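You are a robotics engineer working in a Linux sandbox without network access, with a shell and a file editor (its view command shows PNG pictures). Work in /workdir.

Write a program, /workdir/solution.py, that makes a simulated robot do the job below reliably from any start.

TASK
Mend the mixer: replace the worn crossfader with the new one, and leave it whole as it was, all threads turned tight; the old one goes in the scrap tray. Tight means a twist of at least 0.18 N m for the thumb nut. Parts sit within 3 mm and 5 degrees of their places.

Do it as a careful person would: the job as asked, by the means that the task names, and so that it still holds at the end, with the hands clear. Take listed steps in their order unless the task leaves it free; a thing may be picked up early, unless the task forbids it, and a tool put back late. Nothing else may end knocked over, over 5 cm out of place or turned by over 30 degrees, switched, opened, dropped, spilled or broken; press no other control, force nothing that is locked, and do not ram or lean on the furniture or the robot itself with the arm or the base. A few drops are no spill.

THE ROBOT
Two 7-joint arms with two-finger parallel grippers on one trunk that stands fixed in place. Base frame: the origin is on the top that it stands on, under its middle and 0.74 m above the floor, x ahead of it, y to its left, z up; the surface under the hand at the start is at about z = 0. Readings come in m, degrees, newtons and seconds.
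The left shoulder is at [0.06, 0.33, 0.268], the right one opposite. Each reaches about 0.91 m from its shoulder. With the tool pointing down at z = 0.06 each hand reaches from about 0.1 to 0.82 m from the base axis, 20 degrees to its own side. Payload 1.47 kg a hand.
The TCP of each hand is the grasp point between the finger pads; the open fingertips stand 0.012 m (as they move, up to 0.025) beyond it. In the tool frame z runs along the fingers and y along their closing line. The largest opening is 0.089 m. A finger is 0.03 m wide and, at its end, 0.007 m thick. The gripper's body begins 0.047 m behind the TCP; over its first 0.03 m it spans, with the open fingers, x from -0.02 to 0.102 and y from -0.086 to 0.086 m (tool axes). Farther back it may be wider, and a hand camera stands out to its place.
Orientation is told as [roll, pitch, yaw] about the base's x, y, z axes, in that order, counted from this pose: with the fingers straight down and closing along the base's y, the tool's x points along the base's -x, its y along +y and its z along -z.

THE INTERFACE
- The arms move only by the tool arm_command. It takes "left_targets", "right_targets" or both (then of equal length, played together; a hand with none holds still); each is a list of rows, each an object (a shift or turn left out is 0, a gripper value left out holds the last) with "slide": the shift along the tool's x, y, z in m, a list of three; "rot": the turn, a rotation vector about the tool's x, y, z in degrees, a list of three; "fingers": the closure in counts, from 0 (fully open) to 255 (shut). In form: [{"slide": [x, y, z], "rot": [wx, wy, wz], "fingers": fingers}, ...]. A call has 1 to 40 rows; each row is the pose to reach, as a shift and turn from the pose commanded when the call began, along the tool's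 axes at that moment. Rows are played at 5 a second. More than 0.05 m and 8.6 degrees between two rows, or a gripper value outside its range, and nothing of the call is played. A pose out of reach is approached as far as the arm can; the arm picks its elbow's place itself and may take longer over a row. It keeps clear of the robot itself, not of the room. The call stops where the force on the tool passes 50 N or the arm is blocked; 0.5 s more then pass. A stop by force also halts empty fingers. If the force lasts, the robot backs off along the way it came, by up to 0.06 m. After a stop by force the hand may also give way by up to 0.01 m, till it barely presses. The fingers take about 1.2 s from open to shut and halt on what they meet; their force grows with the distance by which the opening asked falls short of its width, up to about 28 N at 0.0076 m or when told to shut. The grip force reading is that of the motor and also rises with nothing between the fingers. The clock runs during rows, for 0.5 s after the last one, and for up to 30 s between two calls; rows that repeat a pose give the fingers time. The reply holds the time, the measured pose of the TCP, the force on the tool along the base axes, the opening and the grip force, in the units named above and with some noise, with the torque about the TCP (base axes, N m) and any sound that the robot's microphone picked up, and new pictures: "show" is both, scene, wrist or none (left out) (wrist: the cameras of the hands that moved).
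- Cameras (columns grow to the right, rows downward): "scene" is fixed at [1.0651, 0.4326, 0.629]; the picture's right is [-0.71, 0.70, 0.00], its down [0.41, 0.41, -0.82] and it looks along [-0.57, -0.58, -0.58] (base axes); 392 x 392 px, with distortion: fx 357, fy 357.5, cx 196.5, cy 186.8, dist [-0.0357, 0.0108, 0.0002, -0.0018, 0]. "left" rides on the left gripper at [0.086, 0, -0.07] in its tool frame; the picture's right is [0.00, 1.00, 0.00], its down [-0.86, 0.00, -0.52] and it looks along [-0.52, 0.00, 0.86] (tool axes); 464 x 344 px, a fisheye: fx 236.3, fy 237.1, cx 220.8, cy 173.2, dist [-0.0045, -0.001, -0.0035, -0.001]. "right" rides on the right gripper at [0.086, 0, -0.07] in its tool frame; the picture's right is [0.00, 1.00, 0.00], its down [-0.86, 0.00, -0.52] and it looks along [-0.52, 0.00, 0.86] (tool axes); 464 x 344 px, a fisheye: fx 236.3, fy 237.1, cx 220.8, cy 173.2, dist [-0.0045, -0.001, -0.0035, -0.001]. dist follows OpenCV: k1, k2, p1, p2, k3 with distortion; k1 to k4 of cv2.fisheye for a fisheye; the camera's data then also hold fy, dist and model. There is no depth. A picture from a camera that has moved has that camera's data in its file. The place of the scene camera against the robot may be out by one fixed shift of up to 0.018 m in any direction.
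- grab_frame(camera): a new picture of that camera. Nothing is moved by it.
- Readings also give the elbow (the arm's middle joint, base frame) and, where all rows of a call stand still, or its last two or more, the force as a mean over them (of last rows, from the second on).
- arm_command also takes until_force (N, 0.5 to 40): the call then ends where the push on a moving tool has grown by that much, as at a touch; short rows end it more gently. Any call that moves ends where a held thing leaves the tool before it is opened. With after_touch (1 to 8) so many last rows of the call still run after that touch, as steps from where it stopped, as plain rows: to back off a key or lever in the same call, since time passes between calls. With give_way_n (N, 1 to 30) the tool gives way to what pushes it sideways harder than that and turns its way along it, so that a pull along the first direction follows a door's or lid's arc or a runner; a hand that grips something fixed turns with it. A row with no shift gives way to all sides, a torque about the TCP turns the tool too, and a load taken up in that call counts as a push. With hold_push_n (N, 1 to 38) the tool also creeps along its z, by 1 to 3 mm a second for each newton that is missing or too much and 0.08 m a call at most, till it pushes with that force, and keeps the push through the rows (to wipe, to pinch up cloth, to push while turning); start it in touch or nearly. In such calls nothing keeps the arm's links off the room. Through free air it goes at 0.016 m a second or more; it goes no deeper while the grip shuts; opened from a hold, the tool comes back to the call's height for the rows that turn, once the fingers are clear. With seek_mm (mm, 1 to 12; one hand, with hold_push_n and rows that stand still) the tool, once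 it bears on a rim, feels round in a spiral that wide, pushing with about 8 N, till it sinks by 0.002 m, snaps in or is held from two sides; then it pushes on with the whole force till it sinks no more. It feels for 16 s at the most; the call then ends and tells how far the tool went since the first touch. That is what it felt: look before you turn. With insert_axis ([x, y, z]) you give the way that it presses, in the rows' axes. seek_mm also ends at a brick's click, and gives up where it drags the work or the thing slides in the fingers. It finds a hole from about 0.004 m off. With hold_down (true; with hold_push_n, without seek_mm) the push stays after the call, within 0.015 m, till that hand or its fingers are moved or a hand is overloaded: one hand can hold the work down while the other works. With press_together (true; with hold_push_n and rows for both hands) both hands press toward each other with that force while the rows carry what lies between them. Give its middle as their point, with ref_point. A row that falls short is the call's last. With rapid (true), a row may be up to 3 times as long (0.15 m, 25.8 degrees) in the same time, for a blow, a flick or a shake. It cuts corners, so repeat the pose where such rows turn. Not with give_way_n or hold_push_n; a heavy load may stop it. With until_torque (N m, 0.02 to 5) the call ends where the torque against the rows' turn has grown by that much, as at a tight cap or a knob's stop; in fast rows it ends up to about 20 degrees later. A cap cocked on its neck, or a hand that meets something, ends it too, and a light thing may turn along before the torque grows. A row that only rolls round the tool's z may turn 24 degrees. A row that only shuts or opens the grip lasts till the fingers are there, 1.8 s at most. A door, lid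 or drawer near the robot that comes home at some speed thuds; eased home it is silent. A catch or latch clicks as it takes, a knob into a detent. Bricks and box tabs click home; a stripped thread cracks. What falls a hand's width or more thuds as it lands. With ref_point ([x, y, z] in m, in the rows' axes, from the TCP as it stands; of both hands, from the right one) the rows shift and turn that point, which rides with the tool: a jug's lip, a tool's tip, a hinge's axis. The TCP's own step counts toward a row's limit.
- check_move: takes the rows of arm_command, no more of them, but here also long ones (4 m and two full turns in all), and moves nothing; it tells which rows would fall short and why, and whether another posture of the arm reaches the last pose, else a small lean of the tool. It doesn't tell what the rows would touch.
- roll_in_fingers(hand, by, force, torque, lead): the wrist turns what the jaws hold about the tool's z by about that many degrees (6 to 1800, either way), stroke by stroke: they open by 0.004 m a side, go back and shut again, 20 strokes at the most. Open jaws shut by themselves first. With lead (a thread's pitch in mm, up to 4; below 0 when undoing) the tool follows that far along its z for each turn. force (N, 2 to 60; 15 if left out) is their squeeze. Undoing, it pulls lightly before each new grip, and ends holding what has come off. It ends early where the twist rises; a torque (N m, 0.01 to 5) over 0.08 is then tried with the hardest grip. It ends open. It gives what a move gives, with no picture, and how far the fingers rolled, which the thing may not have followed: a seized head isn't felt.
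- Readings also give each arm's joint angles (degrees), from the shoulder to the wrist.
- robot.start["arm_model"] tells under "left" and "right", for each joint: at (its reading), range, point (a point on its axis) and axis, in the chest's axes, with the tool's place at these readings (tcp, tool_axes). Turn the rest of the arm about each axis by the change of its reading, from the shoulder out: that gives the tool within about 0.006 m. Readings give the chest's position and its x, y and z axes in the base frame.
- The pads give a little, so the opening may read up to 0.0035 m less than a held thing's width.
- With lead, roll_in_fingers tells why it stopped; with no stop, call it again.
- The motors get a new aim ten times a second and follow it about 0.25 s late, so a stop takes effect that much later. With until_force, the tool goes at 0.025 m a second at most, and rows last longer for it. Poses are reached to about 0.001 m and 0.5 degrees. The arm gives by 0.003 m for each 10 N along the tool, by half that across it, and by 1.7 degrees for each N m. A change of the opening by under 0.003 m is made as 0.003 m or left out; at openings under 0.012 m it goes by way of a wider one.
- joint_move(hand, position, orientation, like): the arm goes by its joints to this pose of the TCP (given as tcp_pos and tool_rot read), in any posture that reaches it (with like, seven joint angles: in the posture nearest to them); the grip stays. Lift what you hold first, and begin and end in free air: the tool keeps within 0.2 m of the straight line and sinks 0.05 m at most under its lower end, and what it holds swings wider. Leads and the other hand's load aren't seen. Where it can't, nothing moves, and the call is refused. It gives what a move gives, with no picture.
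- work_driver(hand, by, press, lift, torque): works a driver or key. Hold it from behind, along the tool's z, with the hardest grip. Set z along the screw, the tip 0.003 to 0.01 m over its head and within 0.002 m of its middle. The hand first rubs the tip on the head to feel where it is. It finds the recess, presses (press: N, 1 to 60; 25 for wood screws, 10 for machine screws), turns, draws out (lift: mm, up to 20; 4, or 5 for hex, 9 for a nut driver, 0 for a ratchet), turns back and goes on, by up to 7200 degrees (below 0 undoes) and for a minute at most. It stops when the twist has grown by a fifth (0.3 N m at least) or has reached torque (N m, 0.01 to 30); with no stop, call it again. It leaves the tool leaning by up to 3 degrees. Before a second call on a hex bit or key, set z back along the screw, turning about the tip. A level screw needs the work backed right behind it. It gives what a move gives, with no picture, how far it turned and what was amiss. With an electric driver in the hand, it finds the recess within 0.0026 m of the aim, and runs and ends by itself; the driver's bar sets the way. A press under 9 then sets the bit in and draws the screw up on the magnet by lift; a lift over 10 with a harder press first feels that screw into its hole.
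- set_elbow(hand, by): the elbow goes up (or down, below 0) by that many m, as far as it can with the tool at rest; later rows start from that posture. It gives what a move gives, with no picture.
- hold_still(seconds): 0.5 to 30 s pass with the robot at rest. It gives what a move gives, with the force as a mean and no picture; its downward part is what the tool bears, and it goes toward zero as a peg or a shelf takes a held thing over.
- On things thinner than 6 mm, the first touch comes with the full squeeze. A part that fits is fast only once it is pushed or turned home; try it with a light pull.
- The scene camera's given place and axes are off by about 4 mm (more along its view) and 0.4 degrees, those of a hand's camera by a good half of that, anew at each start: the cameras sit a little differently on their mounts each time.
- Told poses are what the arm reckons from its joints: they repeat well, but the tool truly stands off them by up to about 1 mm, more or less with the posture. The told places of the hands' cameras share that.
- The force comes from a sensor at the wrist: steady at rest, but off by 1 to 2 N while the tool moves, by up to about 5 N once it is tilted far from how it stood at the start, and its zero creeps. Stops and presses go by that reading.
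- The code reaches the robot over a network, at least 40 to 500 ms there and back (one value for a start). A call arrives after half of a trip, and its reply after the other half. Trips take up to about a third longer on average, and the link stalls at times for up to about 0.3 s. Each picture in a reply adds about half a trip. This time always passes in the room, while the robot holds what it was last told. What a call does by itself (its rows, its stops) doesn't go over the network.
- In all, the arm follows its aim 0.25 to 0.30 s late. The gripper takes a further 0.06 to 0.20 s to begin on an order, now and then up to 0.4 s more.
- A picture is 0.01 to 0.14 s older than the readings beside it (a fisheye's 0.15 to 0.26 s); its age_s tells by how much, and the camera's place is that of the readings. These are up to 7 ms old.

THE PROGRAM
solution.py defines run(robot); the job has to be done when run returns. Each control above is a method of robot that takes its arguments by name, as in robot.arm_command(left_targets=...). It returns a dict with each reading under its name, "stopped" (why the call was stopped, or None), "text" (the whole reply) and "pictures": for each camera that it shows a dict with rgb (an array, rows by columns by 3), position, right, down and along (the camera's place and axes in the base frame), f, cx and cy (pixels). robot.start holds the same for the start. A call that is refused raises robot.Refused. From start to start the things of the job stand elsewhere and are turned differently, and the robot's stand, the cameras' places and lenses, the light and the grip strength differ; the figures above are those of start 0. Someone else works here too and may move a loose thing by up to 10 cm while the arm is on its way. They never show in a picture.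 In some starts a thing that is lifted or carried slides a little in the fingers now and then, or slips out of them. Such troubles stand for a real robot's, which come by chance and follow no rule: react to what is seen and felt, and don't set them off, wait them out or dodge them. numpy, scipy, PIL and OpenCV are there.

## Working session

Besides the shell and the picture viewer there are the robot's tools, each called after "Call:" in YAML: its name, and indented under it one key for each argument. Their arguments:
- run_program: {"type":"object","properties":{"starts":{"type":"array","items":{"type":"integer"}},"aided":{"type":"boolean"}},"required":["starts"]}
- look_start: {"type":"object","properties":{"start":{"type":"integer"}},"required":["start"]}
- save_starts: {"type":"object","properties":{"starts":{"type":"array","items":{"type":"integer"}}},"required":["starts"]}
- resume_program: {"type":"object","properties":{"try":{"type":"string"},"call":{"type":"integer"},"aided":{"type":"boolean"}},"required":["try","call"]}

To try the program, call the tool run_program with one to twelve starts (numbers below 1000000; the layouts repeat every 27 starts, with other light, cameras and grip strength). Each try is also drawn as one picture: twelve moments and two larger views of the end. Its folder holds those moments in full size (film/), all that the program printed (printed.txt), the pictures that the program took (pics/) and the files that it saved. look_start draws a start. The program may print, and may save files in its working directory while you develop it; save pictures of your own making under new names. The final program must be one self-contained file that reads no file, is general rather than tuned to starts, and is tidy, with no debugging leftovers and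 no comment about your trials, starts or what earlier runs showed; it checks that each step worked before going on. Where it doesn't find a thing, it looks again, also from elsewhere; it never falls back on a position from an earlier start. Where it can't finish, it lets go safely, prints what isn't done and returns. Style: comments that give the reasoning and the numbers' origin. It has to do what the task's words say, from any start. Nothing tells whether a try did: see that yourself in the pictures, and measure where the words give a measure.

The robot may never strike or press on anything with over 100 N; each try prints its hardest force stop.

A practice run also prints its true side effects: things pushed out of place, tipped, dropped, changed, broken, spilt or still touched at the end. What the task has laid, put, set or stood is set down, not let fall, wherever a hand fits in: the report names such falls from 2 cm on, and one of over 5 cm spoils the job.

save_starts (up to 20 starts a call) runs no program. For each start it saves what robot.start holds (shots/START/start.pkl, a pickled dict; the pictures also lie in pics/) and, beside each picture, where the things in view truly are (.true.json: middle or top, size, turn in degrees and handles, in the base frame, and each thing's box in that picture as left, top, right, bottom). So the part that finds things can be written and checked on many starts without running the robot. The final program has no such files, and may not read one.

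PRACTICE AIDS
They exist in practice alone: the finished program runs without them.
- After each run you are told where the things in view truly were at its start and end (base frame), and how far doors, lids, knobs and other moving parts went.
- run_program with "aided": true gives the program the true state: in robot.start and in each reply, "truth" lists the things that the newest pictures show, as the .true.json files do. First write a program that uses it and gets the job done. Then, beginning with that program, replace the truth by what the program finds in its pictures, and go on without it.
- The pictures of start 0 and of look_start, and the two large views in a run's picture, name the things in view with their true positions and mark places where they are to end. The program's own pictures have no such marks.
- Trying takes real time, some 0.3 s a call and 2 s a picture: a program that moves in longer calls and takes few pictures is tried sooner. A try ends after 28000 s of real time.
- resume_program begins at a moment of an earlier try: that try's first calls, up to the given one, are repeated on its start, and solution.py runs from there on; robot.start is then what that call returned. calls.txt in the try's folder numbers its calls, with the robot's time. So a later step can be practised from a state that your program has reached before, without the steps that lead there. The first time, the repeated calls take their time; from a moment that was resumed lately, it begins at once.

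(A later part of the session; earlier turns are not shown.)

```bash
cd /workdir; cat dev/src/e_arm.py; sed -n 1,200p dev/src/f_scene.py
```

```text
# -------------------------------------------------------------------------- one arm

SHUT = 0
ROW_TURN, ROW_ROLL = 8.3, 23.5  # just under what one row may turn, and roll about the fingers


class Slipped(Trouble):
    """What the hand held is gone."""


def line(A, B, step, twist=None):
    """Poses from A (left out) to B, a row apart. twist picks the way round the tool's z."""
    axis = np.cross(A[:3, 2], B[:3, 2])
    swing = unit(axis) * angle(A[:3, 2], B[:3, 2])
    roll = yaw_of(inv(turn(swing) @ A) @ B)
    if twist is not None:
        roll += 360 * round((twist - roll) / 360)
    n = int(max(apart(A, B) / step, np.hypot(roll, norm(swing)) / ROW_TURN)) + 1
    return [pose(A[:3, 3] + (B[:3, 3] - A[:3, 3]) * f, (turn(swing, f) @ A @ turn(Z, roll * f))[:3, :3])
            for f in np.arange(1, n + 1) / n]


class Arm:
    """An arm's last readings, the pose it was last told, and what it holds."""

    def __init__(self, robot, side):
        self.robot, self.side = robot, side
        self.heard = ''
        self.read(robot.start)
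        self.tare()
        self.aim = self.T
        self.unreachable = []
        self.held = self.grip = None
        self.mount, self.calibrated, self.pressing = np.eye(4), False, False

    def read(self, reply):
        def reading(name):
            return np.array(reply[f'{self.side}_{name}'], float)

        axes = Rotation.from_euler('xyz', reading('tool_rot'), degrees=True).as_matrix()
        self.T = pose(1000 * reading('tcp_pos'), axes) @ DOWN
        self.force, self.torque = reading('wrist_force'), reading('ft_torque')
        self.width, self.elbow = 1000 * float(reading('gripper_width')), 1000 * reading('elbow')
        self.last_joint = reading('joint angles')[6] * (1 if self.side == 'left' else -1)
        self.heard += str(reply.get('heard') or '')

    def tare(self):
        """To be called in free air: the sensor's zero creeps, and changes with the tool's tilt."""
        self.zero_force, self.zero_torque, self.heard = self.force, self.torque, ''

    @property
    def load(self):
        return self.force - self.zero_force

    def twist(self, point):
        """The torque about the upright through a point, which a tilted tool's TCP lies beside."""
        return (self.torque - self.zero_torque + np.cross(self.T[:3, 3] - point, self.load) / 1000)[2]

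    def posture(self, T):
        return Posture(self.side, T)

    def reaches(self, T, slack=0):
        return self.posture(T).possible(slack) and not any(
            apart(T, U) < 70 and norm(rotvec(inv(T) @ U)) < 40 for U in self.unreachable)

    def rows(self, steps):
        """Rows for tool poses; a number among them asks for that opening of the fingers."""
        rows, shift, spin = [], np.zeros(3), np.zeros(3)
        for step in steps:
            row = {}
            if np.ndim(step):
                step = inv(self.aim) @ step
                shift, before, spin = step[:3, 3], spin, rotvec(step)
                if norm(spin - before) > 180:  # carry on past half a turn
                    spin = spin - 360 * unit(spin)
            else:
                row['fingers'] = round(255 * (1 - step / OPEN))
            rows.append({'slide': (shift / 1000).tolist(), 'rot': spin.tolist(), **row})
        return rows

    def play(self, steps, **options):
        """Runs the steps and tells whether they were stopped or fell far short."""
        for first in range(0, len(steps), 40):
            part = steps[first:first + 40]
            reply = self.robot.arm_command(**{f'{self.side}_targets': self.rows(part)}, **options)
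            self.read(reply)
            self.aim = ([self.aim] + [step for step in part if np.ndim(step)])[-1]
            # Rows count from the pose last told, which the robot changes when it stops or
            # yields. Where nothing bends the arm, that pose is the one it stands at.
            short = apart(self.aim, self.T) * (norm(self.force) < 4)
            if reply['stopped'] or short > 3:
                self.aim = self.T
            if self.held:
                self.held.T = self.T @ inv(self.grip.tool)
                if self.width < self.grip.width - 5:
                    raise Slipped(f'the {self.held.name} slipped from the fingers')
            if reply['stopped'] or short > 15:
                return True
        return False

    def move(self, T, step=20, **options):
        return self.play(line(self.aim, T, step), **options)

    def settle(self, T):
        """Moves to T and takes up what the joints' play leaves over."""
        self.move(T)
        if apart(self.T, T) > 0.7:
            self.aim = self.T
            self.move(T)

    def lower(self, T, beyond, force):
        """Feels down to T and a little beyond; gives the touch's height above T, or None."""
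        self.tare()
        near = raised(T, min(4, self.aim[2, 3] - T[2, 3]))
        path = line(self.aim, near, 5) + line(near, raised(T, -beyond), 2)
        return self.T[2, 3] - T[2, 3] if self.play(path, until_force=force) else None

    def bear(self, force):
        """Pushes straight down with that force (pulls, below 0), or until something gives.

        The arm bends like a spring of 1.2 to 3.3 N a millimetre, and in doing so also pushes
        sideways, which would cock a part in its seat. Both are corrected step by step.
        """
        start = self.T
        for _ in range(14):
            excess = self.load - force * Z
            if norm(excess) < 2.5 or apart(self.T, start) > 8:
                return
            self.move(pose(np.clip(excess * (0.2, 0.2, 0.4), -5, 5)) @ self.aim, 3)

    def seek(self, force):
        """Feels round for the hole and presses straight down, however the tool is tilted."""
        self.play([self.aim] * 5, hold_push_n=force, seek_mm=4, insert_axis=(-self.aim[2, :3]).tolist())
        self.bear(0)
        self.aim = self.T

    def tug(self):
        """Pulls lightly and tells whether the held part stays: 4 mm of give are about 6 N."""
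        before = self.force[2]
        self.play([raised(self.aim, 4)] * 2)
        return before - self.force[2] > 2.7

    def let_go(self, back=30):
        opening = self.grip.opening if self.grip else min(self.width + 14, OPEN)
        self.held = self.grip = None
        self.play([opening])
        clear = backed(self.T, back)
        for _ in range(3):
            if apart(self.T, clear) > 4:
                self.move(clear, 12)

    def lift_elbow(self):
        """The arm keeps its elbow where it was last swung; the planning takes it to be up."""
        by = Posture(self.side, self.T).elbow[2] - self.elbow[2]
        if by > 12:
            self.read(self.robot.set_elbow(hand=self.side, by=by / 1000))

    def shape(self):
        body = Posture(self.side, self.T).shape(self.width, self.elbow)
        return body + self.held.shape.moved(self.held.T) if self.held else body


# ------------------------------------------------------- knowing the scene, moving in it

class Scene:
    """Where everything is, how to look at it, and how to get a hand there."""

    def __init__(self, robot):
        self.robot = robot
        self.arms = {side: Arm(robot, side) for side in SHOULDER}
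        self.tints = {name: table_tint(p['rgb']) for name, p in robot.start['pictures'].items()}
        self.caps = [Cap('crossfader cap', 'red', at(*SOCKET, 86.5, 90))]
        self.caps += [Cap('channel fader cap', 'black', at(x, y, 86.5)) for x, y in CHANNELS]
        self.nuts = [Nut('thumb nut', 'brass', at(x, y, DECK + 7.5)) for x, y in STUDS]
        self.plate = Plate('fader plate', 'shade', PLATE_SEAT)
        self.worn = Fader('worn crossfader', 'brown', at(*SOCKET, BOARD + 11))
        self.new = Fader('new crossfader', 'blue', self.worn.seat)
        self.new.fitted = False
        self.parts = [*self.caps, *self.nuts, self.plate, self.worn, self.new]
        self.mixer = self.tray = self.block = self.leaflet = None
        self.overviews = []

    def other(self, arm):
        return self.arms['right' if arm.side == 'left' else 'left']

    def set_mixer(self, T):
        self.mixer = T
        for part in self.parts:
            if part.fitted:
                part.T = T @ part.seat

    def things(self, *without):
        """What stands about, less the given parts and those in a hand."""
        without += tuple(arm.held for arm in self.arms.values())
        fixed = ((MIXER, self.mixer), (TRAY, self.tray), (BLOCK, self.block), (LEAFLET, self.leaflet))
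        loose = [(part.shape, part.T) for part in self.parts if part not in without]
        return union(shape.moved(T) for shape, T in (*fixed, *loose) if T is not None)

    def obstacles(self, *without):
        return self.things(*without) + STAND + TABLE

    # ---- moving

    def workable(self, arm, grip, T, obstacles, lift=30):
        """Can the hand come along its fingers to a part at T, close on it, and lift it?"""
        T = T @ grip.tool
        return (arm.reaches(T) and arm.reaches(raised(T, lift), slack=7)
                and all(arm.posture(backed(T, back)).shape(width).gap(obstacles) > 0.5
                        for back, width in ((0, grip.opening), (0, grip.width), (25, grip.opening))))

    def route(self, arm, goal):
        """Rows that take a hand to the goal and keep clear of everything, or None."""
        obstacles, start = self.obstacles() + self.other(arm).shape(), arm.aim
        load = arm.held.shape.moved(inv(arm.grip.tool)) if arm.held else Shape()

        def room(T):
            posture = Posture(arm.side, T)
            if not FOLDED - 10 < posture.stretch < REACH + 10 or posture.room < -15:
                return -99
            return (posture.shape(arm.width) + load.moved(T)).gap(obstacles)

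        def spin(T):
            told = Posture(arm.side, T).spin
            return told + 360 * round((arm.last_joint - told) / 360) if T is start else told

        def leg(A, B, step):
            return line(A, B, step, spin(A) - spin(B)) if np.abs(A - B).max() > 0.01 else []

        def way(stops):  # the arm lags, so each corner is held for a row
            legs = [leg(A, B, 28 if arm.held else 42) for A, B in zip(stops, stops[1:])]
            return [T for poses in legs for T in poses + poses[-1:]][:-1]

        def clear(*stops):
            poses = [T for A, B in zip(stops, stops[1:]) for T in leg(A, B, 7)]
            while poses:
                gap = room(poses[-1])  # near its ends a way cannot have more room than they have
                if gap < min([12] + [there - 3 for end, there in ends if apart(poses[-1], end) < 45]):
                    return False
                del poses[-int(np.clip(gap / 7, 1, 5)):]
            return True

        def over(T, level):  # drawn in towards the shoulder where it would be out of reach
            T = raised(T, level - T[2, 3])
            inward = unit((SHOULDER[arm.side] - T[:3, 3]) * (1, 1, 0))
            return pose(inward * 1.3 * max(Posture(arm.side, T).stretch - REACH - 5, 0)) @ T

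        ends = [(T, room(T)) for T in (start, goal)]
        if ends[1][1] < 0:
            return None
        for extra in (0, 20, 45, 80, 130, 190, 260):  # best is up, across and down
            level = max(start[2, 3], goal[2, 3]) + extra
            stops = start, over(start, level), over(goal, level), goal
            if clear(*stops):
                return way(stops)
        # Else branches grow from both ends, backwards and upwards, until two can be joined.
        chance, trees = np.random.default_rng(0), ([[start]], [[goal]])
        for k in range(400):
            tree = trees[k % 2]
            branch = tree[int(len(tree) * chance.random() ** 2)]
            T = (pose(chance.normal((0, 0, 30), 50)) @ backed(branch[-1], chance.uniform(0, 120))
                 @ turn(chance.normal(0, 8, 3)))
            if Posture(arm.side, T).possible(slack=7) and clear(branch[-1], T):
                tree.append(branch + [T])
                for other in trees[1 - k % 2][:1] + trees[1 - k % 2][-4:]:
                    head, tail = (other, tree[-1]) if k % 2 else (tree[-1], other)
                    if clear(head[-1], tail[-1]):
                        return way(head + tail[::-1])
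        return None

    def travel(self, arm, goal, opening=None):
        """Takes a hand to a pose, with the fingers at the narrower of their two openings."""
        if opening is not None and opening < arm.width - 3:
            arm.play([opening])
        path = self.route(arm, goal)
        if path is None and not self.other(arm).held and self.retire(self.other(arm)):
            path = self.route(arm, goal)
        if path is None:
            raise Trouble(f'no free way for the {arm.side} hand')
        stopped = arm.play(path)
        if stopped or norm(rotvec(inv(goal) @ arm.T)) > 6:
            if norm(arm.force) < 4:  # it keeps clear of the robot's own body by rules of its own
                arm.unreachable.append(goal)
            raise Trouble(f'the {arm.side} hand did not get where it was sent')
        if apart(arm.T, goal) > 3:
            arm.move(goal)
        arm.lift_elbow()
        if opening is not None and opening > arm.width + 3:
            arm.play([opening])

    def retire(self, arm, first=True):
        """Takes a hand high up to its own side; tells whether it had to move."""
        sign = np.sign(SHOULDER[arm.side][1])
        rest = pose((340, sign * 500, 380)) @ tool_axes(180)
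        if arm.pressing:
            arm.pressing = False
            arm.move(raised(arm.T, 25), 8)
        if apart(arm.T, rest) < 10:
            return False
        path = self.route(arm, rest)
        if path is None and first and self.retire(self.other(arm), False):
            path = self.route(arm, rest)
        if path is None or arm.play(path):
            raise Trouble(f'the {arm.side} hand cannot draw back')
        arm.lift_elbow()
        return True

    def use(self, arm):
        """Gives one hand the table to itself."""
        if not (self.other(arm).pressing or self.other(arm).held):
            self.retire(self.other(arm))
        if arm.pressing:
            self.retire(arm)
        return arm

    # ---- looking

    def view(self, camera, picture=None):
        picture = picture or self.robot.grab_frame(camera=camera)['pictures'][camera]
        mount = self.arms[camera].mount if camera in self.arms else np.eye(4)
        return View(picture, mount, self.tints[camera], union(a.shape() for a in self.arms.values()))

    def look(self, arm, point, distance, like=None, slant=0):
        """Takes a picture of a point, the tool turned as much like `like` as it can.

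        Shiny faces glare when seen from straight above; slant keeps the camera off that line.
        """
        like = arm.aim if like is None else like
        width = arm.width if arm.held or arm.width > 30 else 36  # shut fingers hide the middle
        obstacles, options = self.obstacles(), []
        for axes in [pose(axes=like[:3, :3])] + [
                tool_axes(yaw, tilt) for yaw in range(0, 360, 15) for tilt in (0, 15, 30, 45)]:
            sights = [(abs(down - 24) + abs(side) / 2, turn((side, -down, 0))[:3, 2])
                      for down in (8, 16, 24, 32) for side in (0, 22, -22)]
            sights = sorted((sight for sight in sights if slant <= angle(apply(axes, sight[1]), -Z) < 40),
                            key=lambda sight: sight[0])
            for (cost, sight), more in product(sights[:3], (0, 40, 90)):
                T = pose(point - apply(axes, CAMERA + (distance + more) * sight)) @ axes
                options.append((cost + norm(rotvec(inv(like) @ T)) + more, T))
        options = [(cost + arm.posture(T).effort() / 3, T) for cost, T in options if arm.reaches(T)]
        for _, T in sorted(options, key=lambda option: option[0]):
            if arm.posture(T).shape(width).gap(obstacles) > 20:
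                self.travel(arm, T, None if arm.held else width)
                return self.view(arm.side)
        raise Trouble(f'the {arm.side} hand cannot get a view')

    def nearest(self, point):
        return min(self.arms.values(), key=lambda arm: norm(point[:2] - SHOULDER[arm.side][:2]))

    def overview(self, x=430, y=380):
        """Pictures of the whole table: from each hand, high over its side, and the fixed camera."""
        views = []
        for arm in self.arms.values():
            sign = np.sign(SHOULDER[arm.side][1])
            if not arm.held:
                self.travel(arm, pose((x, sign * y, 380)) @ tool_axes(180 - sign * 10, 22), OPEN)
                views.append(self.view(arm.side))
        return views + [self.view('scene')]

    def survey(self):
        """Finds all that stands on the table, to a centimetre or so."""
```

```bash
cd /workdir; sed -n 200,400p dev/src/f_scene.py
```

```text
        """Finds all that stands on the table, to a centimetre or so."""
        views = [self.view(name, picture) for name, picture in self.robot.start['pictures'].items()]
        for arm in self.arms.values():  # nothing on the table is taller than the leaflet
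            arm.move(raised(arm.aim, max(380 - arm.aim[2, 3], 0)), 40)
            arm.lift_elbow()
        for x, y in ((430, 380), (300, 220), (520, 150)):
            views += self.overview(x, y)
            self.overviews = views
            if self.find_things(views):
                first = self.nearest(apply(self.mixer, (*SOCKET, 0)))
                self.calibrate(first)
                return self.calibrate(self.other(first))
        raise GiveUp('the mixer, the tray and the new crossfader were not all to be seen')

    def find_things(self, views):
        def best(pattern, step, yaws, least):
            score, T = sweep(views, pattern, (450, 0), 600, step, yaws, things=known, count=1)[0]
            return T if score > least else None

        known = Shape()
        self.leaflet = best(LEAFLET_PATTERN, 10, np.arange(0, 360, 4), 0)
        mixer = best(CLOSED_PATTERN, 8, np.arange(0, 360, 5), 0.7)
        if mixer is None:
            return False
        self.set_mixer(mixer)
        known = MIXER.moved(mixer) + LEAFLET.moved(self.leaflet)
        self.tray = best(TRAY_PATTERN, 6, np.arange(0, 180, 6), 0.8)
        self.block = best(BLOCK_PATTERN, 6, np.arange(0, 180, 10), 0.8)
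        new = best(self.new.pattern(), 6, np.arange(0, 180, 15), 0.5)
        if new is not None:
            self.new.T = self.new.lying(*new[:3, 3], yaw_of(new), self.new.rests[0])
        return self.tray is not None and new is not None

    def fit_mixer(self, views, T, **options):
        outline = (lambda view, T: CLOSED_EDGES) if self.plate.fitted else open_edges
        on_it = MIXER + union(part.shape.moved(part.seat) for part in self.parts if part.fitted)
        return fit(views, outline, T, things=on_it.moved, **options)

    def find_mixer(self, views, radius, **options):
        """Searches about the mixer's last place; gives its pose and the camera's correction."""
        pattern = CLOSED_PATTERN if self.plate.fitted else OPEN_PATTERN
        yaws = yaw_of(self.mixer) + np.arange(-radius, radius + 1, 6) / 3
        for _, T in sweep(views, pattern, self.mixer[:3, 3], radius, 4, yaws, count=2):
            T, share, count, mount = self.fit_mixer(views, T, radii=(12, 8, 6, 4, 2.5, 2, 2), **options)
            if share > 0.5 and count > 40:
                return T, mount
        return None, None

    def calibrate(self, arm):
        """Learns how the camera sits on this hand, from the mixer seen from several sides."""
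        middle = apply(self.mixer, (0, -45, DECK))
        facing = 180 + np.degrees(np.arctan2(*(middle - SHOULDER[arm.side])[1::-1]))
        views = [self.look(self.use(arm), middle, 215, tool_axes(facing + yaw))
                 for yaw in (75, 0, -75)]
        T, mount = self.find_mixer(views, 120, mount=True)
        if T is None:
            raise Trouble('the mixer is not to be made out')
        if self.other(arm).calibrated and apart(T, self.mixer) < 6:
            # The nearer hand has had the better look; both are to agree on the mixer's place.
            T, _, _, mount = self.fit_mixer(views, self.mixer, mount=True, spread=(0.1, 0.1, 0, 0, 0, 0.1))
        arm.mount, arm.calibrated = arm.mount @ mount, True
        self.set_mixer(T)
        self.overviews += views

    def mixer_in_sight(self, arm):
        """Fits the mixer to what the hand sees from where it is; tells whether that worked."""
        T, share, count, _ = self.fit_mixer([self.view(arm.side)], self.mixer,
                                            spread=(2, 2, 0, 0, 0, 0.7), radii=(6, 4, 2.5, 2))
        if share > 0.5 and count > 25:
            self.set_mixer(T)
            return True
        return False

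    def locate_mixer(self, arm, like=None):
        for distance in (200, 300):
            view = self.look(self.use(arm), apply(self.mixer, (0, -55, DECK)), distance, like)
            T, share, count, _ = self.fit_mixer([view], self.mixer)
            if share < 0.5 or count < 50:
                T, _ = self.find_mixer([view], 130)
            if T is not None:
                return self.set_mixer(T)
        raise Trouble('the mixer is not to be made out')

    def locate_tray(self, arm):
        for distance in (250, 380):
            view = self.look(arm, self.tray[:3, 3], distance)
            score, T = sweep([view], TRAY_PATTERN, self.tray[:3, 3], 140, 3, np.arange(0, 180, 4),
                             things=MIXER.moved(self.mixer), count=1)[0]
            if score > 0.3:
                self.tray = T
            if score > 0.65:
                return
        raise Trouble('the scrap tray is not to be made out')

    def floor_at(self, point):
        """The height of what a loose part would lie on there."""
        def within(T, length, width):
            return T is not None and np.all(np.abs(apply(inv(T), point)[:2]) < (length / 2, width / 2))

        if within(self.mixer, 200, 270):
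            return DECK if self.plate.fitted or apply(inv(self.mixer), point)[1] > 11 else BOARD
        return TRAY_FLOOR if within(self.tray, 150, 110) else 14 if within(self.block, 100, 50) else 0

    def candidates(self, part, views, centre, radius):
        """Where the views show something of the part's colour and size, best first."""
        others = [p.T for p in self.parts if p is not part and p.T is not None and p.colour == part.colour]
        if part.colour == 'brass':
            others += [self.mixer @ nut.seat for nut in self.nuts if not self.plate.fitted]
        yaws = np.arange(0, 360 if part is self.plate else 180, 8) if part.half[0] > 20 else [0]
        found = []
        for floor in {0, DECK, DECK if self.plate.fitted else BOARD}:
            hiding = LEAFLET.moved(self.leaflet) + (Shape() if floor else MIXER.moved(self.mixer))
            for score, T in sweep(views, part.pattern(), centre, radius, max(2, radius / 100), yaws,
                                  floor, hiding, count=5):
                level = self.floor_at(T[:3, 3])
                if (score > 0.35 and abs(level - floor) < 15
                        and all(norm((T - other)[:2, 3]) > 14 for other in others)):
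                    found.append((score, raised(T, level - floor)))
        return [T for _, T in sorted(found, key=lambda item: -item[0])]

    def recognise(self, part, views, starts):
        """Fits the part from each starting pose; gives the best as (score, pose)."""
        things, results = self.things(part), [(0, None)]
        for start in starts:
            T, share, count, _ = fit(views, part.outline, start, part.colour, (6, 6, 0, 0, 0, 25),
                                     lambda T: things, (6, 4, 2.5, 2.5), within=1.4)
            marks = [part.marks(view, T) for view in views]
            if count > 12:  # where it was left is a little likelier than anywhere else
                results.append((share + max(marks, key=abs) + 0.08 * (start is part.T), T))
        return max(results, key=lambda result: result[0])

    def find(self, part, arm, like=None):
        """Looks closely where the part was last; if it is not there, farther and farther about."""
        def search(place, slant):
            views = [self.look(self.use(arm), place, part.distance, like, slant)]
            score, T = self.recognise(part, views, [part.T] * part.settled)
            if score < part.sure:
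                yaws = (0, 180) if part.half[0] > 20 else (0, 45, 90, 135)
                starts = [part.lying(*T[:3, 3], yaw_of(T) + yaw, rest)
                          for T in self.candidates(part, views, place, 60)[:2]
                          for rest in part.rests for yaw in yaws] + [part.T] * part.settled
                score, T = self.recognise(part, views, starts)
                if 0.4 < score < part.sure:  # one view may not tell which way round it lies
                    views.append(self.look(arm, T[:3, 3], part.distance, turn(Z, aside()) @ arm.aim, slant))
                    score, T = self.recognise(part, views, starts)
            if score > 0.55:
                part.T, part.settled = T, True
            return score > 0.55

        def aside():
            return 100 if arm.posture(arm.aim).spin > 0 else -100

        last = part.T[:3, 3]
        if search(last, 21):
            return
        for wide in (False, True):
            views = self.overview() if wide else [self.look(arm, last, 330, like, 21)]
            for T in self.candidates(part, views, (450, 0) if wide else last, 600 if wide else 200)[:3]:
                arm = self.nearest(T[:3, 3])
                if search(T[:3, 3] + 10 * Z, 21 if wide else 28):
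                    return
        raise Trouble(f'the {part.name} is not to be found')

    def check_hold(self, arm):
        """Sees whether the plate has slid in the fingers: along them, across, or by turning."""
        part, view = arm.held, self.view(arm.side)
        view.T = inv(arm.T) @ view.T
        view.screen = gripper_shape(round(arm.width))
        T, share, count, _ = fit([view], part.outline, inv(arm.grip.tool), part.colour, (3, 0.5, 3, 0.3, 4, 0.5))
        if share > 0.6 and count > 20:
            arm.grip.tool = inv(T)
            part.T = arm.T @ T
```

```bash
cd /workdir; sed -n 1,300p dev/src/g_job.py
```

```text
# --------------------------------------------------------------------------- the job

TIGHT = 0.26  # the 0.18 asked for, with room for the sensor's noise and zero
BRACE = 25  # on the mixer's middle, this keeps it down against a pull of as much
FIRM = 30  # to click a part home or draw it off; at about 35 N it would slide in the fingers


def sweep_yaws(start, end, step):
    """A row may roll far only if it does nothing else, so the yaws begin at the start."""
    return np.linspace(start, end, int(abs(end - start) / step) + 2)


class Job(Scene):

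    def __init__(self, robot):
        super().__init__(robot)
        self.plate_place = None

    def holder(self, part):
        return next((arm for arm in self.arms.values() if arm.held is part), None)

    def over_seat(self, part):
        return part.T[2, 2] > 0.9 and norm((part.T - self.mixer @ part.seat)[:2, 3]) < 6

    def mark_fitted(self, part):
        part.fitted, part.T = True, self.mixer @ part.seat

    # ---- choosing

    def choices(self, part, T, usable=None, arms=None):
        """The hands and grips that can take the part at T, the easiest first."""
        obstacles, options = self.obstacles(part), []
        for arm, grip in product(arms or self.arms.values(), part.grips(T)):
            if arm.reaches(T @ grip.tool):
                posture = arm.posture(T @ grip.tool)
                options.append((posture.effort() + posture.stretch / 40, arm, grip))
        for _, arm, grip in sorted(options, key=lambda option: option[0]):
            if (self.workable(arm, grip, T, obstacles)
                    and (usable is None or usable(arm, grip))):
                yield arm, grip

    def first_workable(self, arm, grip, part, poses, lift=30):
        obstacles = self.obstacles(part)
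        return next((T for T in poses if self.workable(arm, grip.plan, T, obstacles, lift)), None)

    def seat_for(self, arm, grip, part):
        """The part's pose on the mixer that this grip can reach, or None."""
        if (part.seat @ grip.tool)[2, 2] > -0.8:
            return None
        seats = [self.mixer @ part.seat @ turn(Z, yaw) for yaw in part.yaws]
        return self.first_workable(arm, grip, part, seats)

    def tray_spot(self, arm, grip):
        """A pose of the worn fader in the tray that this grip can reach, or None."""
        poses = [self.tray @ self.worn.lying(x, y, TRAY_FLOOR, yaw, turn(X, lean))
                 for x, y in ((0, 0), (15, 0), (-15, 0), (0, 18), (0, -18))
                 for lean in (90, 270, 0, 15, -15) for yaw in (0, 180)]
        return self.first_workable(arm, grip, self.worn, poses, lift=45)

    def stroke(self, arm, grip, nut):
        """The widest range of the nut's yaw that this grip can turn it through."""
        obstacles, seat = self.obstacles(nut), self.mixer @ nut.seat
        free = [self.workable(arm, grip.plan, seat @ turn(Z, yaw), obstacles, lift=20)
                for yaw in range(0, 360, 10)]
        runs = [(next((n for n in range(36) if not free[(i + n) % 36]), 28), i) for i in range(36)]
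        length, first = max(runs)
        return 10 * first, 10 * (first + min(length, 28) - 1)

    def nut_grip(self, nut):
        """The hand and tilt that turn a nut fastest. Only an upright tool can simply roll."""
        seat, options = self.mixer @ nut.seat, []
        for arm in self.arms.values():
            for tilt in TILTS:
                grip = nut.grip(np.eye(4), 0, tilt)
                low, high = self.stroke(arm, grip, nut)
                if high - low >= 60:  # a new grip takes some 4 s
                    seconds = 4 / (high - low) + 0.4 / (ROW_TURN if tilt else ROW_ROLL)
                    stretch = arm.posture(seat @ turn(Z, (low + high) / 2) @ grip.tool).stretch
                    options.append((seconds + abs(stretch - 400) / 1e5 + abs(tilt) / 2000, arm, grip))
                    if high - low > 200:
                        break
        if not options:
            raise GiveUp('no hand can turn a thumb nut')
        return min(options, key=lambda option: option[0])[1:]

    def parking(self, arm, grip, part, T, accept=None):
        """A free place on the table, as near as may be, for a part that is held as at T."""
        xs, ys = np.arange(60, 900, 10), np.arange(-700, 700, 10)
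        things, helper = self.things(part), self.other(arm)
        robot = STAND + helper.shape() if helper.pressing else STAND
        if part is not self.plate and self.plate.fitted and self.plate_place is not None:
            things += self.plate.shape.moved(self.plate_place)
        table = plan_view(self.overviews, ['table'], xs, ys, 0, self.things())['table'] > 0
        cells = np.array(list(product(xs, ys, [10])), float)
        # Room to the table's edge and to other things; the tall ones need more, for the hand.
        room = np.minimum.reduce([
            10 * cv2.distanceTransform(np.pad(table, 1).astype(np.uint8), cv2.DIST_L2, 5)[1:-1, 1:-1].ravel(),
            things.depth(cells), (things + robot).depth(cells + 60 * Z) - 25])
        need = 90 if part is self.plate else part.half[0] + 32
        away = norm(cells[:, :2] - SHOULDER[arm.side][:2], axis=1)
        cost = norm(cells[:, :2] - T[:2, 3], axis=1) + 3 * np.maximum(away - 630, 0) - np.minimum(room - need, 20)
        nearest = np.minimum(*(norm(cells[:, :2] - s[:2], axis=1) for s in SHOULDER.values()))
        order = [i for i in np.argsort(cost) if room[i] > need and nearest[i] > 230 and away[i] < 690]
        rest = part.rest_of(T)
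        yaw, obstacles = yaw_of(T @ inv(rest)), things + TABLE
        # A steeply tilted finger reaches lower than the part, which then has a centimetre to fall.
        hand = gripper_shape(round(grip.width)).moved(part.lying(0, 0, 0, 0, rest) @ grip.tool)
        for i in order[:600:2]:
            for by in sorted(range(-180, 180, 15), key=abs):
                spot = part.lying(*cells[i, :2], max(1.5 - hand.bottom(), 0), yaw + by, rest)
                if part is self.plate:
                    rim = np.rint((apply(spot, PLATE_EDGES[::4, :3])[:, :2] - (xs[0], ys[0])) / 10).astype(int)
                    if np.take(room, rim @ (len(ys), 1), mode='clip').min() < 15:
                        continue
                if (arm.reaches(spot @ grip.tool, slack=-12)
                        and arm.posture(spot @ grip.tool).shape(grip.opening).gap(robot) > 20
                        and self.workable(arm, grip, spot, obstacles, lift=90)
                        and (accept is None or accept(spot))):
                    return spot
        return None

    def meeting(self, giver, grip, part, usable):
        """Where in the air the other hand can take a fader over: (its pose, the new grip), or None."""
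        taker, obstacles = self.other(giver), self.obstacles(part)
        held = gripper_shape(round(grip.opening)).moved(grip.tool)
        takes = [take for rest in part.rests for take in part.grips(rest)
                 if take.width in (18, 76) and take.width != grip.width
                 and min(gripper_shape(round(take.opening)).moved(backed(take.tool, back)).gap(held)
                         for back in (0, 30)) > 3]
        takes = sorted((take for take in takes if usable(taker, take)), key=lambda take: abs(take.tilt))[:3]
        for take, z in product(takes, (90, 130, 180, 240, 320)):
            hands, options = ((giver, grip), (taker, take)), []
            for yaw, roll in product(range(0, 360, 15), (45, -45, 32, -32, 58, -58)):
                axes = turn(Z, yaw) @ turn(X, roll)
                ways = [(axes @ g.tool)[:3, 2] for g in (grip, take)]
                # The hands point down and towards each other.
                if max(way[2] for way in ways) > -0.4 or ways[0][1] * SHOULDER[giver.side][1] > -60:
                    continue
                for x, y in product(range(250, 700, 70), range(-280, 281, 70)):
                    T = pose((x, y, z)) @ axes
                    if all(arm.reaches(T @ g.tool, slack=-12) for arm, g in hands):
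                        effort = sum(arm.posture(T @ g.tool).effort() for arm, g in hands)
                        options.append((effort + self.floor_at(T[:3, 3]), T))
            for _, T in sorted(options, key=lambda option: option[0]):
                sides = [[arm.posture(backed(T @ g.tool, back)) for back in (0, 70)] for arm, g in hands]
                if (all(p.possible() and p.shape(OPEN).gap(obstacles) > 18 for side in sides for p in side)
                        and all(a.shape(grip.opening).gap(b.shape(take.opening)) > (3 if k == 0 else 16)
                                for k, (a, b) in enumerate(product(*sides)))):
                    return T, take
        return None

    # ---- taking and putting

    def grasp(self, arm, grip, part, T=None):
        """Closes the fingers on a part that stands at T."""
        T = part.T if T is None else T
        goal = T @ grip.tool
        self.approach(arm, grip, part, T)
        if not arm.move(goal, 5, until_force=6):
            arm.tare()
            arm.play([SHUT])
        if not -3.5 < arm.width - grip.width < 2.5:
            part.fitted, part.settled = False, True  # so that it is looked for
            raise Trouble(f'the fingers did not close on the {part.name}')
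        # The fingers centre it and set it straight; along them it lies where it was seen.
        missed = (inv(goal) @ arm.T)[:3, 3] * (1, 0, 1)
        return Grip(grip.tool @ pose(missed), grip.width, grip.tilt, grip)

    def approach(self, arm, grip, part, T):
        goal = backed(T @ grip.tool, 34)
        if apart(arm.aim, goal) > 6:
            self.travel(arm, goal, grip.opening)
        if part.fitted:
            arm.settle(goal)

    def take(self, arm, grip, part):
        arm.held, arm.grip = part, grip
        part.fitted = part.settled = False

    def fetch(self, part, usable=None):
        """Picks up a loose part with a usable grip, first moving it to where there is one."""
        def tipped(grip):
            """The part's axes once the hand has swung by a quarter turn, from camera down to up."""
            return tool_axes(0, grip.tilt + 90) @ inv(grip.tool)

        def righting(arm, grip):
            return grip.tilt == TILTS[-1] and tipped(grip)[2, 2] > part.T[2, 2] + 0.5

        def wanted(T):
            return next(self.choices(part, T, righting if part.toppled else usable), None)

        def choose():
            good = wanted(part.T)
            return good, good or next(self.choices(part, part.T), None)

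        for _ in range(8):
            arm, grip = choose()[1] or (self.nearest(part.T[:3, 3]), None)
            self.find(part, arm, grip and part.T @ grip.tool)
            if self.over_seat(part):
                self.mark_fitted(part)
                raise Trouble(f'the {part.name} is on its seat, and may be fast there')
            good, some = choose()
            if not some:
                raise Trouble(f'no hand can get at the {part.name}')
            if some[0] is not arm:
                continue
            self.take(arm, self.grasp(self.use(arm), some[1], part), part)
            arm.move(raised(arm.aim, 25), 10)
            if not good:
                self.park(arm, wanted)
            elif part.toppled:
                self.park(arm, like=pose(part.T[:3, 3], tipped(arm.grip)[:3, :3]))
                part.settled = False
            else:
                return arm
        raise Trouble(f'the {part.name} cannot be brought into a usable grip')

    def set_down(self, arm, T, height=25):
        part = arm.held
        self.travel(arm, raised(T @ arm.grip.tool, height))
        met = arm.lower(T @ arm.grip.tool, 10, 3.5)
        if met is None or met > 10:
            raise Trouble(f'the {part.name} does not come to rest where it should')
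        part.T, part.settled = pose((part.T - T)[:3, 3] * (1, 1, 0)) @ T, True
        arm.let_go()

    def park(self, arm, accept=None, like=None):
        """Puts the held part on the table, the same way up as it is now, or as in the pose like."""
        like = arm.held.T if like is None else like
        spot = self.parking(arm, arm.grip, arm.held, like, accept)
        if spot is None:
            self.retire(self.other(arm))
            spot = self.parking(arm, arm.grip, arm.held, like)
        if spot is None:
            raise GiveUp(f'there is no room for the {arm.held.name}')
        self.set_down(arm, spot)

    def hand_over(self, giver, usable):
        part, taker = giver.held, self.other(giver)
        plan = self.meeting(giver, giver.grip.plan, part, usable)
        if plan is None:
            self.park(giver)
            raise Trouble(f'the hands cannot meet with the {part.name}')
        T, take = plan
        self.use(giver)
        self.travel(giver, T @ giver.grip.tool)
        giver.settle(T @ giver.grip.tool)
        self.travel(taker, backed(T @ take.tool, 70), take.opening)
        grip = self.grasp(taker, take, part)
        giver.held = giver.grip = None
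        self.take(taker, grip, part)
        giver.play([min(giver.width + 14, OPEN)])
        giver.move(backed(giver.aim, 70))
        taker.play([taker.aim])
        self.retire(giver)
        return taker

    def braces(self, helper, part):
        """Tool poses that press a shut hand on the mixer against a pull on the part, best first."""
        spots = [(x, y, PANEL) for x in (-85, -28, 0, 28, 85) for y in (25, 55, 85, 120)]
        if self.plate.fitted:
            spots += [(x, y, DECK) for x in (-85, 85) for y in (-55, -10)] + [(x, -120, DECK) for x in (-40, 40)]
        sides, options = [(100, X), (100, -X), (135, Y), (135, -Y)], []
        for spot in spots:
            # The push that keeps a mixer of 20 N from tipping over any side under a pull of 25 N.
            push = max((25 * (d - part.seat[:3, 3] @ n) - 20 * d) / (d - spot @ n) for d, n in sides)
            point = apply(self.mixer, spot)
            facing = np.degrees(np.arctan2(*(SHOULDER[helper.side] - point)[1::-1]))
            for lean, side, roll in product((20, 35, 50, 65), range(-60, 61, 20), (0, 90, 270)):
                axes = turn(Z, facing + side) @ turn(Y, lean) @ turn(Z, roll) @ DOWN
                corner = Z * (np.abs(axes[2, :2]) @ (15, 7))  # the tips touch with a corner
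                T = backed(pose(point + corner) @ axes, tip_length(0))
                if push < 45 and helper.reaches(T):
                    options.append((helper.posture(T).effort() + 3 * push, T))
        obstacles = self.obstacles()
        return [T for _, T in sorted(options, key=lambda option: option[0])
                if helper.posture(raised(T, 5)).shape(0).gap(obstacles) > 4
                and helper.reaches(raised(T, 30), slack=7)]

    def plan_pull(self, part):
        """The hand and grip for a pull, and the other hand's brace: the mixer is too light for it."""
        choices, braces = list(islice(self.choices(part, part.T), 16)), {}
        if not choices:
            raise GiveUp(f'no hand can get at the {part.name}')
        for arm, grip in choices if part is not self.plate else ():
            helper, goal = self.other(arm), part.T @ grip.tool
            busy = union(arm.posture(T).shape(grip.opening)
                         for T in (goal, backed(goal, 34), raised(goal, 45)))
            if helper not in braces:
                braces[helper] = [(T, helper.posture(T).shape(0)) for T in self.braces(helper, part)]
            clear = [T for T, body in braces[helper] if body.gap(busy) > 14]
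            if clear:
                kept = [T for T in clear if helper.pressing and apart(T, helper.T) < 8]
                return arm, grip, (kept or clear)[0]
        return *choices[0], None

    def hold_down(self, helper, T):
        """Presses by position: the arm then acts as a spring and pushes back as hard as needed."""
```

```bash
cd /workdir; sed -n 300,600p dev/src/g_job.py
```

```text
        """Presses by position: the arm then acts as a spring and pushes back as hard as needed."""
        self.travel(helper, raised(T, 30), SHUT)
        helper.pressing = True
        met = helper.lower(T, 8, 4)
        if met is None or abs(met) > 7:
            raise Trouble('the mixer is not under the helping hand')
        helper.bear(BRACE)

    # ---- taking apart

    def pull_off(self, part):
        """Draws a cap, the plate or the worn fader straight up from its seat."""
        arm, grip, brace = self.plan_pull(part)
        helper = self.other(arm)
        if brace is None or not helper.pressing or apart(brace, helper.T) > 8:
            self.retire(helper)
            self.locate_mixer(arm, part.T @ grip.tool)
            arm, grip, brace = self.plan_pull(part)
            helper = self.other(arm)
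        for _ in range(2):  # where one hand bars the other's way, they come in the other order
            if brace is not None and not helper.pressing:
                self.hold_down(helper, brace)
            self.approach(self.use(arm), grip, part, part.T)
        if brace is not None and not helper.pressing:
            raise Trouble("the hands are in each other's way")
        if not self.mixer_in_sight(arm):
            raise Trouble('the mixer is not where it was')
        self.take(arm, self.grasp(arm, grip, part), part)
        start = arm.T
        arm.bear(-FIRM)
        if arm.load[2] < -6:
            arm.move(start, 3)
            arm.let_go()
            self.mark_fitted(part)
            raise Trouble(f'the {part.name} does not come off')
        arm.aim = arm.T
        arm.move(raised(start, 42), 10)
        return arm

    def turn_nut(self, arm, grip, nut, start, end, step=ROW_ROLL, **options):
        """Turns the nut from one yaw towards another along its thread; gives the yaw reached."""
        yaws = sweep_yaws(start, end, min(step, ROW_TURN) if grip.tilt else step)
        if arm.play([nut.tool_at(grip, yaw, yaw - start) for yaw in yaws], **options):
            middle = (start + end) / 2
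            end = middle + yaw_of(inv(nut.T @ turn(Z, middle)) @ arm.T @ inv(grip.tool))
        nut.undone += end - start
        return end

    def regrip(self, arm, grip, nut, start, end):
        yaws = sweep_yaws(start, end, ROW_TURN if grip.tilt else ROW_ROLL)
        stopped = arm.play([grip.opening] + [nut.tool_at(grip, yaw) for yaw in yaws] + [SHUT])
        if stopped or abs(arm.width - grip.width) > 3:
            raise Trouble('the nut is no longer between the fingers')

    def grasp_nut(self, nut, undoing):
        """Takes hold of a nut on its stud at one end of the stroke; gives hand, grip and stroke."""
        arm, grip = self.nut_grip(nut)
        self.retire(self.other(arm))
        self.locate_mixer(arm, nut.tool_at(grip, self.stroke(arm, grip, nut)[0 if undoing else 1]))
        low, high = self.stroke(arm, grip, nut)
        self.grasp(arm, grip, nut, nut.tool_at(grip, low if undoing else high) @ inv(grip.tool))
        return arm, grip, low, high

    def unscrew(self, nut):
        arm, grip, low, high = self.grasp_nut(nut, undoing=True)
        while nut.undone < 2 * nut.thread:
            yaw = self.turn_nut(arm, grip, nut, low, high)
            if nut.undone > nut.thread - 100 and not arm.tug():
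                if not arm.move(raised(nut.tool_at(grip, yaw), 14), 3, until_force=6):
                    self.take(arm, grip, nut)
                    arm.move(raised(arm.aim, 18), 10)
                    return arm
            self.regrip(arm, grip, nut, yaw, low)
        raise GiveUp('a thumb nut does not come off')

    def free(self, part):
        """Gets a part into a hand from wherever it is."""
        if part.fitted:
            return self.unscrew(part) if part in self.nuts else self.pull_off(part)
        return self.holder(part) or self.fetch(part)

    def put_aside(self, part):
        if self.plate_place is None:  # the largest part chooses first
            arm, grip = next(self.choices(self.plate, self.plate.T), (None, None))
            self.plate_place = arm and self.parking(arm, grip, self.plate, self.plate.T)
            if self.plate_place is None:
                raise GiveUp('the plate cannot be reached, or there is no room for it')
        self.park(self.free(part))

    def scrap(self, worn):
        def usable(arm, grip):
            return self.tray_spot(arm, grip) is not None

        if self.holder(worn):  # it would not go as it was held
            self.park(self.holder(worn))
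        arm = self.free(worn)
        if self.other(arm).pressing:
            self.retire(self.other(arm))
        if not usable(arm, arm.grip):
            arm = self.hand_over(arm, usable)
        self.locate_tray(arm)
        spot = self.tray_spot(arm, arm.grip)
        if spot is None:
            raise Trouble('the tray is out of reach')
        self.set_down(arm, spot, 45)

    # ---- putting together

    def offer(self, arm, seat):
        """Brings the held part over a seat on the mixer and lowers it to a touch; gives its goal."""
        part = arm.held
        for looked in (False, True):
            self.travel(arm, raised(self.mixer @ seat @ arm.grip.tool, part.entry + 14))
            if part is self.plate or looked or self.mixer_in_sight(arm):
                break
            self.locate_mixer(arm)
        if part is self.plate:
            self.check_hold(arm)
        goal = self.mixer @ seat @ arm.grip.tool
        arm.settle(raised(goal, part.entry + 5))
        arm.lower(goal, 3, 5 if part is self.plate else 3.5)
        return goal

    def push_on(self, part):
        """Fits a cap, the new fader or the plate."""
        def usable(arm, grip):
            return self.seat_for(arm, grip, part) is not None

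        def passable(arm, grip):
            return usable(arm, grip) or (grip.width == 76 and self.meeting(arm, grip, part, usable))

        def home():  # the plate has no catch, but sinks to its level only over both studs
            return arm.T[2, 3] - goal[2, 3] < 2 if part is self.plate else 'snap' in arm.heard

        if part.fitted or self.holder(part):  # the last try went wrong: begin afresh
            self.park(self.free(part))
        if part is self.plate:  # once in the hand, it hides the mixer
            self.locate_mixer(self.nearest(self.mixer[:3, 3]))
        arm = self.fetch(part, passable if part is self.new else usable)
        if not usable(arm, arm.grip):
            arm = self.hand_over(arm, usable)
        seat = self.seat_for(arm, arm.grip, part)
        if seat is None:
            raise Trouble(f'the seat of the {part.name} is out of reach')
        goal = self.offer(arm, inv(self.mixer) @ seat)
        for force in (FIRM, FIRM + 8):
            if not home():
                arm.seek(10 if part is self.plate else force)
            if not home() and part is not self.plate:  # the search may end before the catch takes
                arm.bear(force)
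                arm.bear(0)
        if not (home() or arm.tug()):
            raise Trouble(f'the {part.name} does not go home')
        arm.let_go()
        self.mark_fitted(part)

    def start_nut(self, nut):
        """Sets a nut on its stud and turns it till the thread holds; gives hand, grip and stroke."""
        arm, best = self.nut_grip(nut)
        self.fetch(nut, lambda a, grip: a is arm and grip.tilt == best.tilt)
        grip, (low, high) = arm.grip, self.stroke(arm, arm.grip, nut)
        for _ in range(3):
            goal = raised(self.offer(arm, nut.seat @ turn(Z, high)), nut.thread * nut.climb)
            if arm.T[2, 3] - goal[2, 3] > 1.4:  # it stands on the stud's tip, 2.7 mm above the thread
                arm.seek(5)
            if abs(arm.T[2, 3] - goal[2, 3]) < 2:
                # The stud has centred the nut, so its axis is now known by touch. The first turn
                # bears down a little, or the joints' play may lift it off again.
                arm.held = None
                nut.T, nut.undone = pose((arm.T - goal)[:3, 3] - 1.8 * Z) @ self.mixer @ nut.seat, nut.thread
                self.turn_nut(arm, grip, nut, high, low)
                nut.T = raised(nut.T, 1.5)
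                arm.move(nut.tool_at(grip, low))
                if arm.tug():
                    nut.fitted, arm.grip = True, None
                    self.regrip(arm, grip, nut, low, high)
                    return arm, grip, low, high
                self.take(arm, grip, nut)
            arm.move(raised(arm.aim, 15), 5)
        raise Trouble('the nut does not take on its stud')

    def screw_on(self, nut):
        if self.holder(nut):  # it would not go on as it was held
            self.park(self.holder(nut))
        arm, grip, low, high = self.grasp_nut(nut, undoing=False) if nut.fitted else self.start_nut(nut)
        yaw, twists = high, []  # the twist after each small step since the nut met resistance
        # The fingers may slip over the nut's corners before the twist is full; then less will do.
        while max(twists, default=0) < (TIGHT if len(twists) < 12 else 0.21):
            if nut.undone < -nut.thread / 2:
                raise Trouble('the nut does not tighten')
            if yaw - low < 10:
                self.regrip(arm, grip, nut, yaw, high)
                yaw = high
            if twists and max(twists[-10:]) > 0.08:  # it now grows by 0.012 N m a degree
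                yaw = self.turn_nut(arm, grip, nut, yaw, yaw - 4)
                twists.append(arm.twist(nut.T[:3, 3]))
            else:
                step = ROW_TURN if nut.undone - (yaw - low) < 200 else ROW_ROLL
                yaw = self.turn_nut(arm, grip, nut, yaw, low, step, until_torque=0.1)
                twists = [0.1] if yaw > low or abs(arm.twist(nut.T[:3, 3])) > 0.06 else []
        arm.let_go()
        if nut.undone > nut.thread / 3:
            self.put_aside(nut)
            raise Trouble('the nut jammed high on its thread')
        nut.undone = 0
        self.mark_fitted(nut)

    # ---- the whole

    def recover(self):
        """Brings both hands into free air after trouble."""
        for arm in self.arms.values():
            part = arm.held
            if part and arm.width < arm.grip.width - 5:
                place, part.settled, arm.held = part.T[:3, 3], self.over_seat(part), None
                fallen = part.lying(*place[:2], self.floor_at(place), yaw_of(part.T), part.rest_of(part.T))
                part.T = self.mixer @ part.seat if part.settled else fallen
            if arm.pressing:
                self.retire(arm)
            elif arm.held:
                arm.move(raised(arm.aim, 30), 8)
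            elif arm.T[2, 3] < 300:
                arm.let_go()

    def attempt(self, step, *arguments):
        for tries_left in reversed(range(5)):
            try:
                return step(*arguments)
            except (Trouble, self.robot.Refused) as trouble:
                if not tries_left:
                    raise GiveUp(trouble)
                print('Trying again:', trouble)
                try:
                    self.recover()
                except Trouble:
                    self.recover()

    def steps(self):
        return ([(f'take off a {part.name}', self.put_aside, part) for part in (*self.caps, *self.nuts)]
                + [('take off the plate', self.put_aside, self.plate),
                   ('put the worn crossfader in the tray', self.scrap, self.worn),
                   ('fit the new crossfader', self.push_on, self.new),
                   ('put the plate back', self.push_on, self.plate)]
                + [('tighten a thumb nut', self.screw_on, nut) for nut in self.nuts]
                + [(f'put a {cap.name} back', self.push_on, cap) for cap in self.caps[::-1]])

    def finish(self):
        """Sets down whatever is still held and draws both hands back."""
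        for arm in self.arms.values():
            try:
                if arm.held:
                    self.recover()
                if arm.held:
                    self.park(arm)
                self.retire(arm)
            except (Trouble, GiveUp, self.robot.Refused) as trouble:
                print(f'The {arm.side} hand is not clear:', trouble)


def run(robot):
    job = Job(robot)
    steps = job.steps()
    try:
        job.attempt(job.survey)
        while steps:
            job.attempt(*steps[0][1:])
            steps.pop(0)
        print('The crossfader is replaced.')
    except GiveUp as reason:
        print(f'Stopped: {reason}. Not done:', '; '.join(name for name, *_ in steps))
    job.finish()
```

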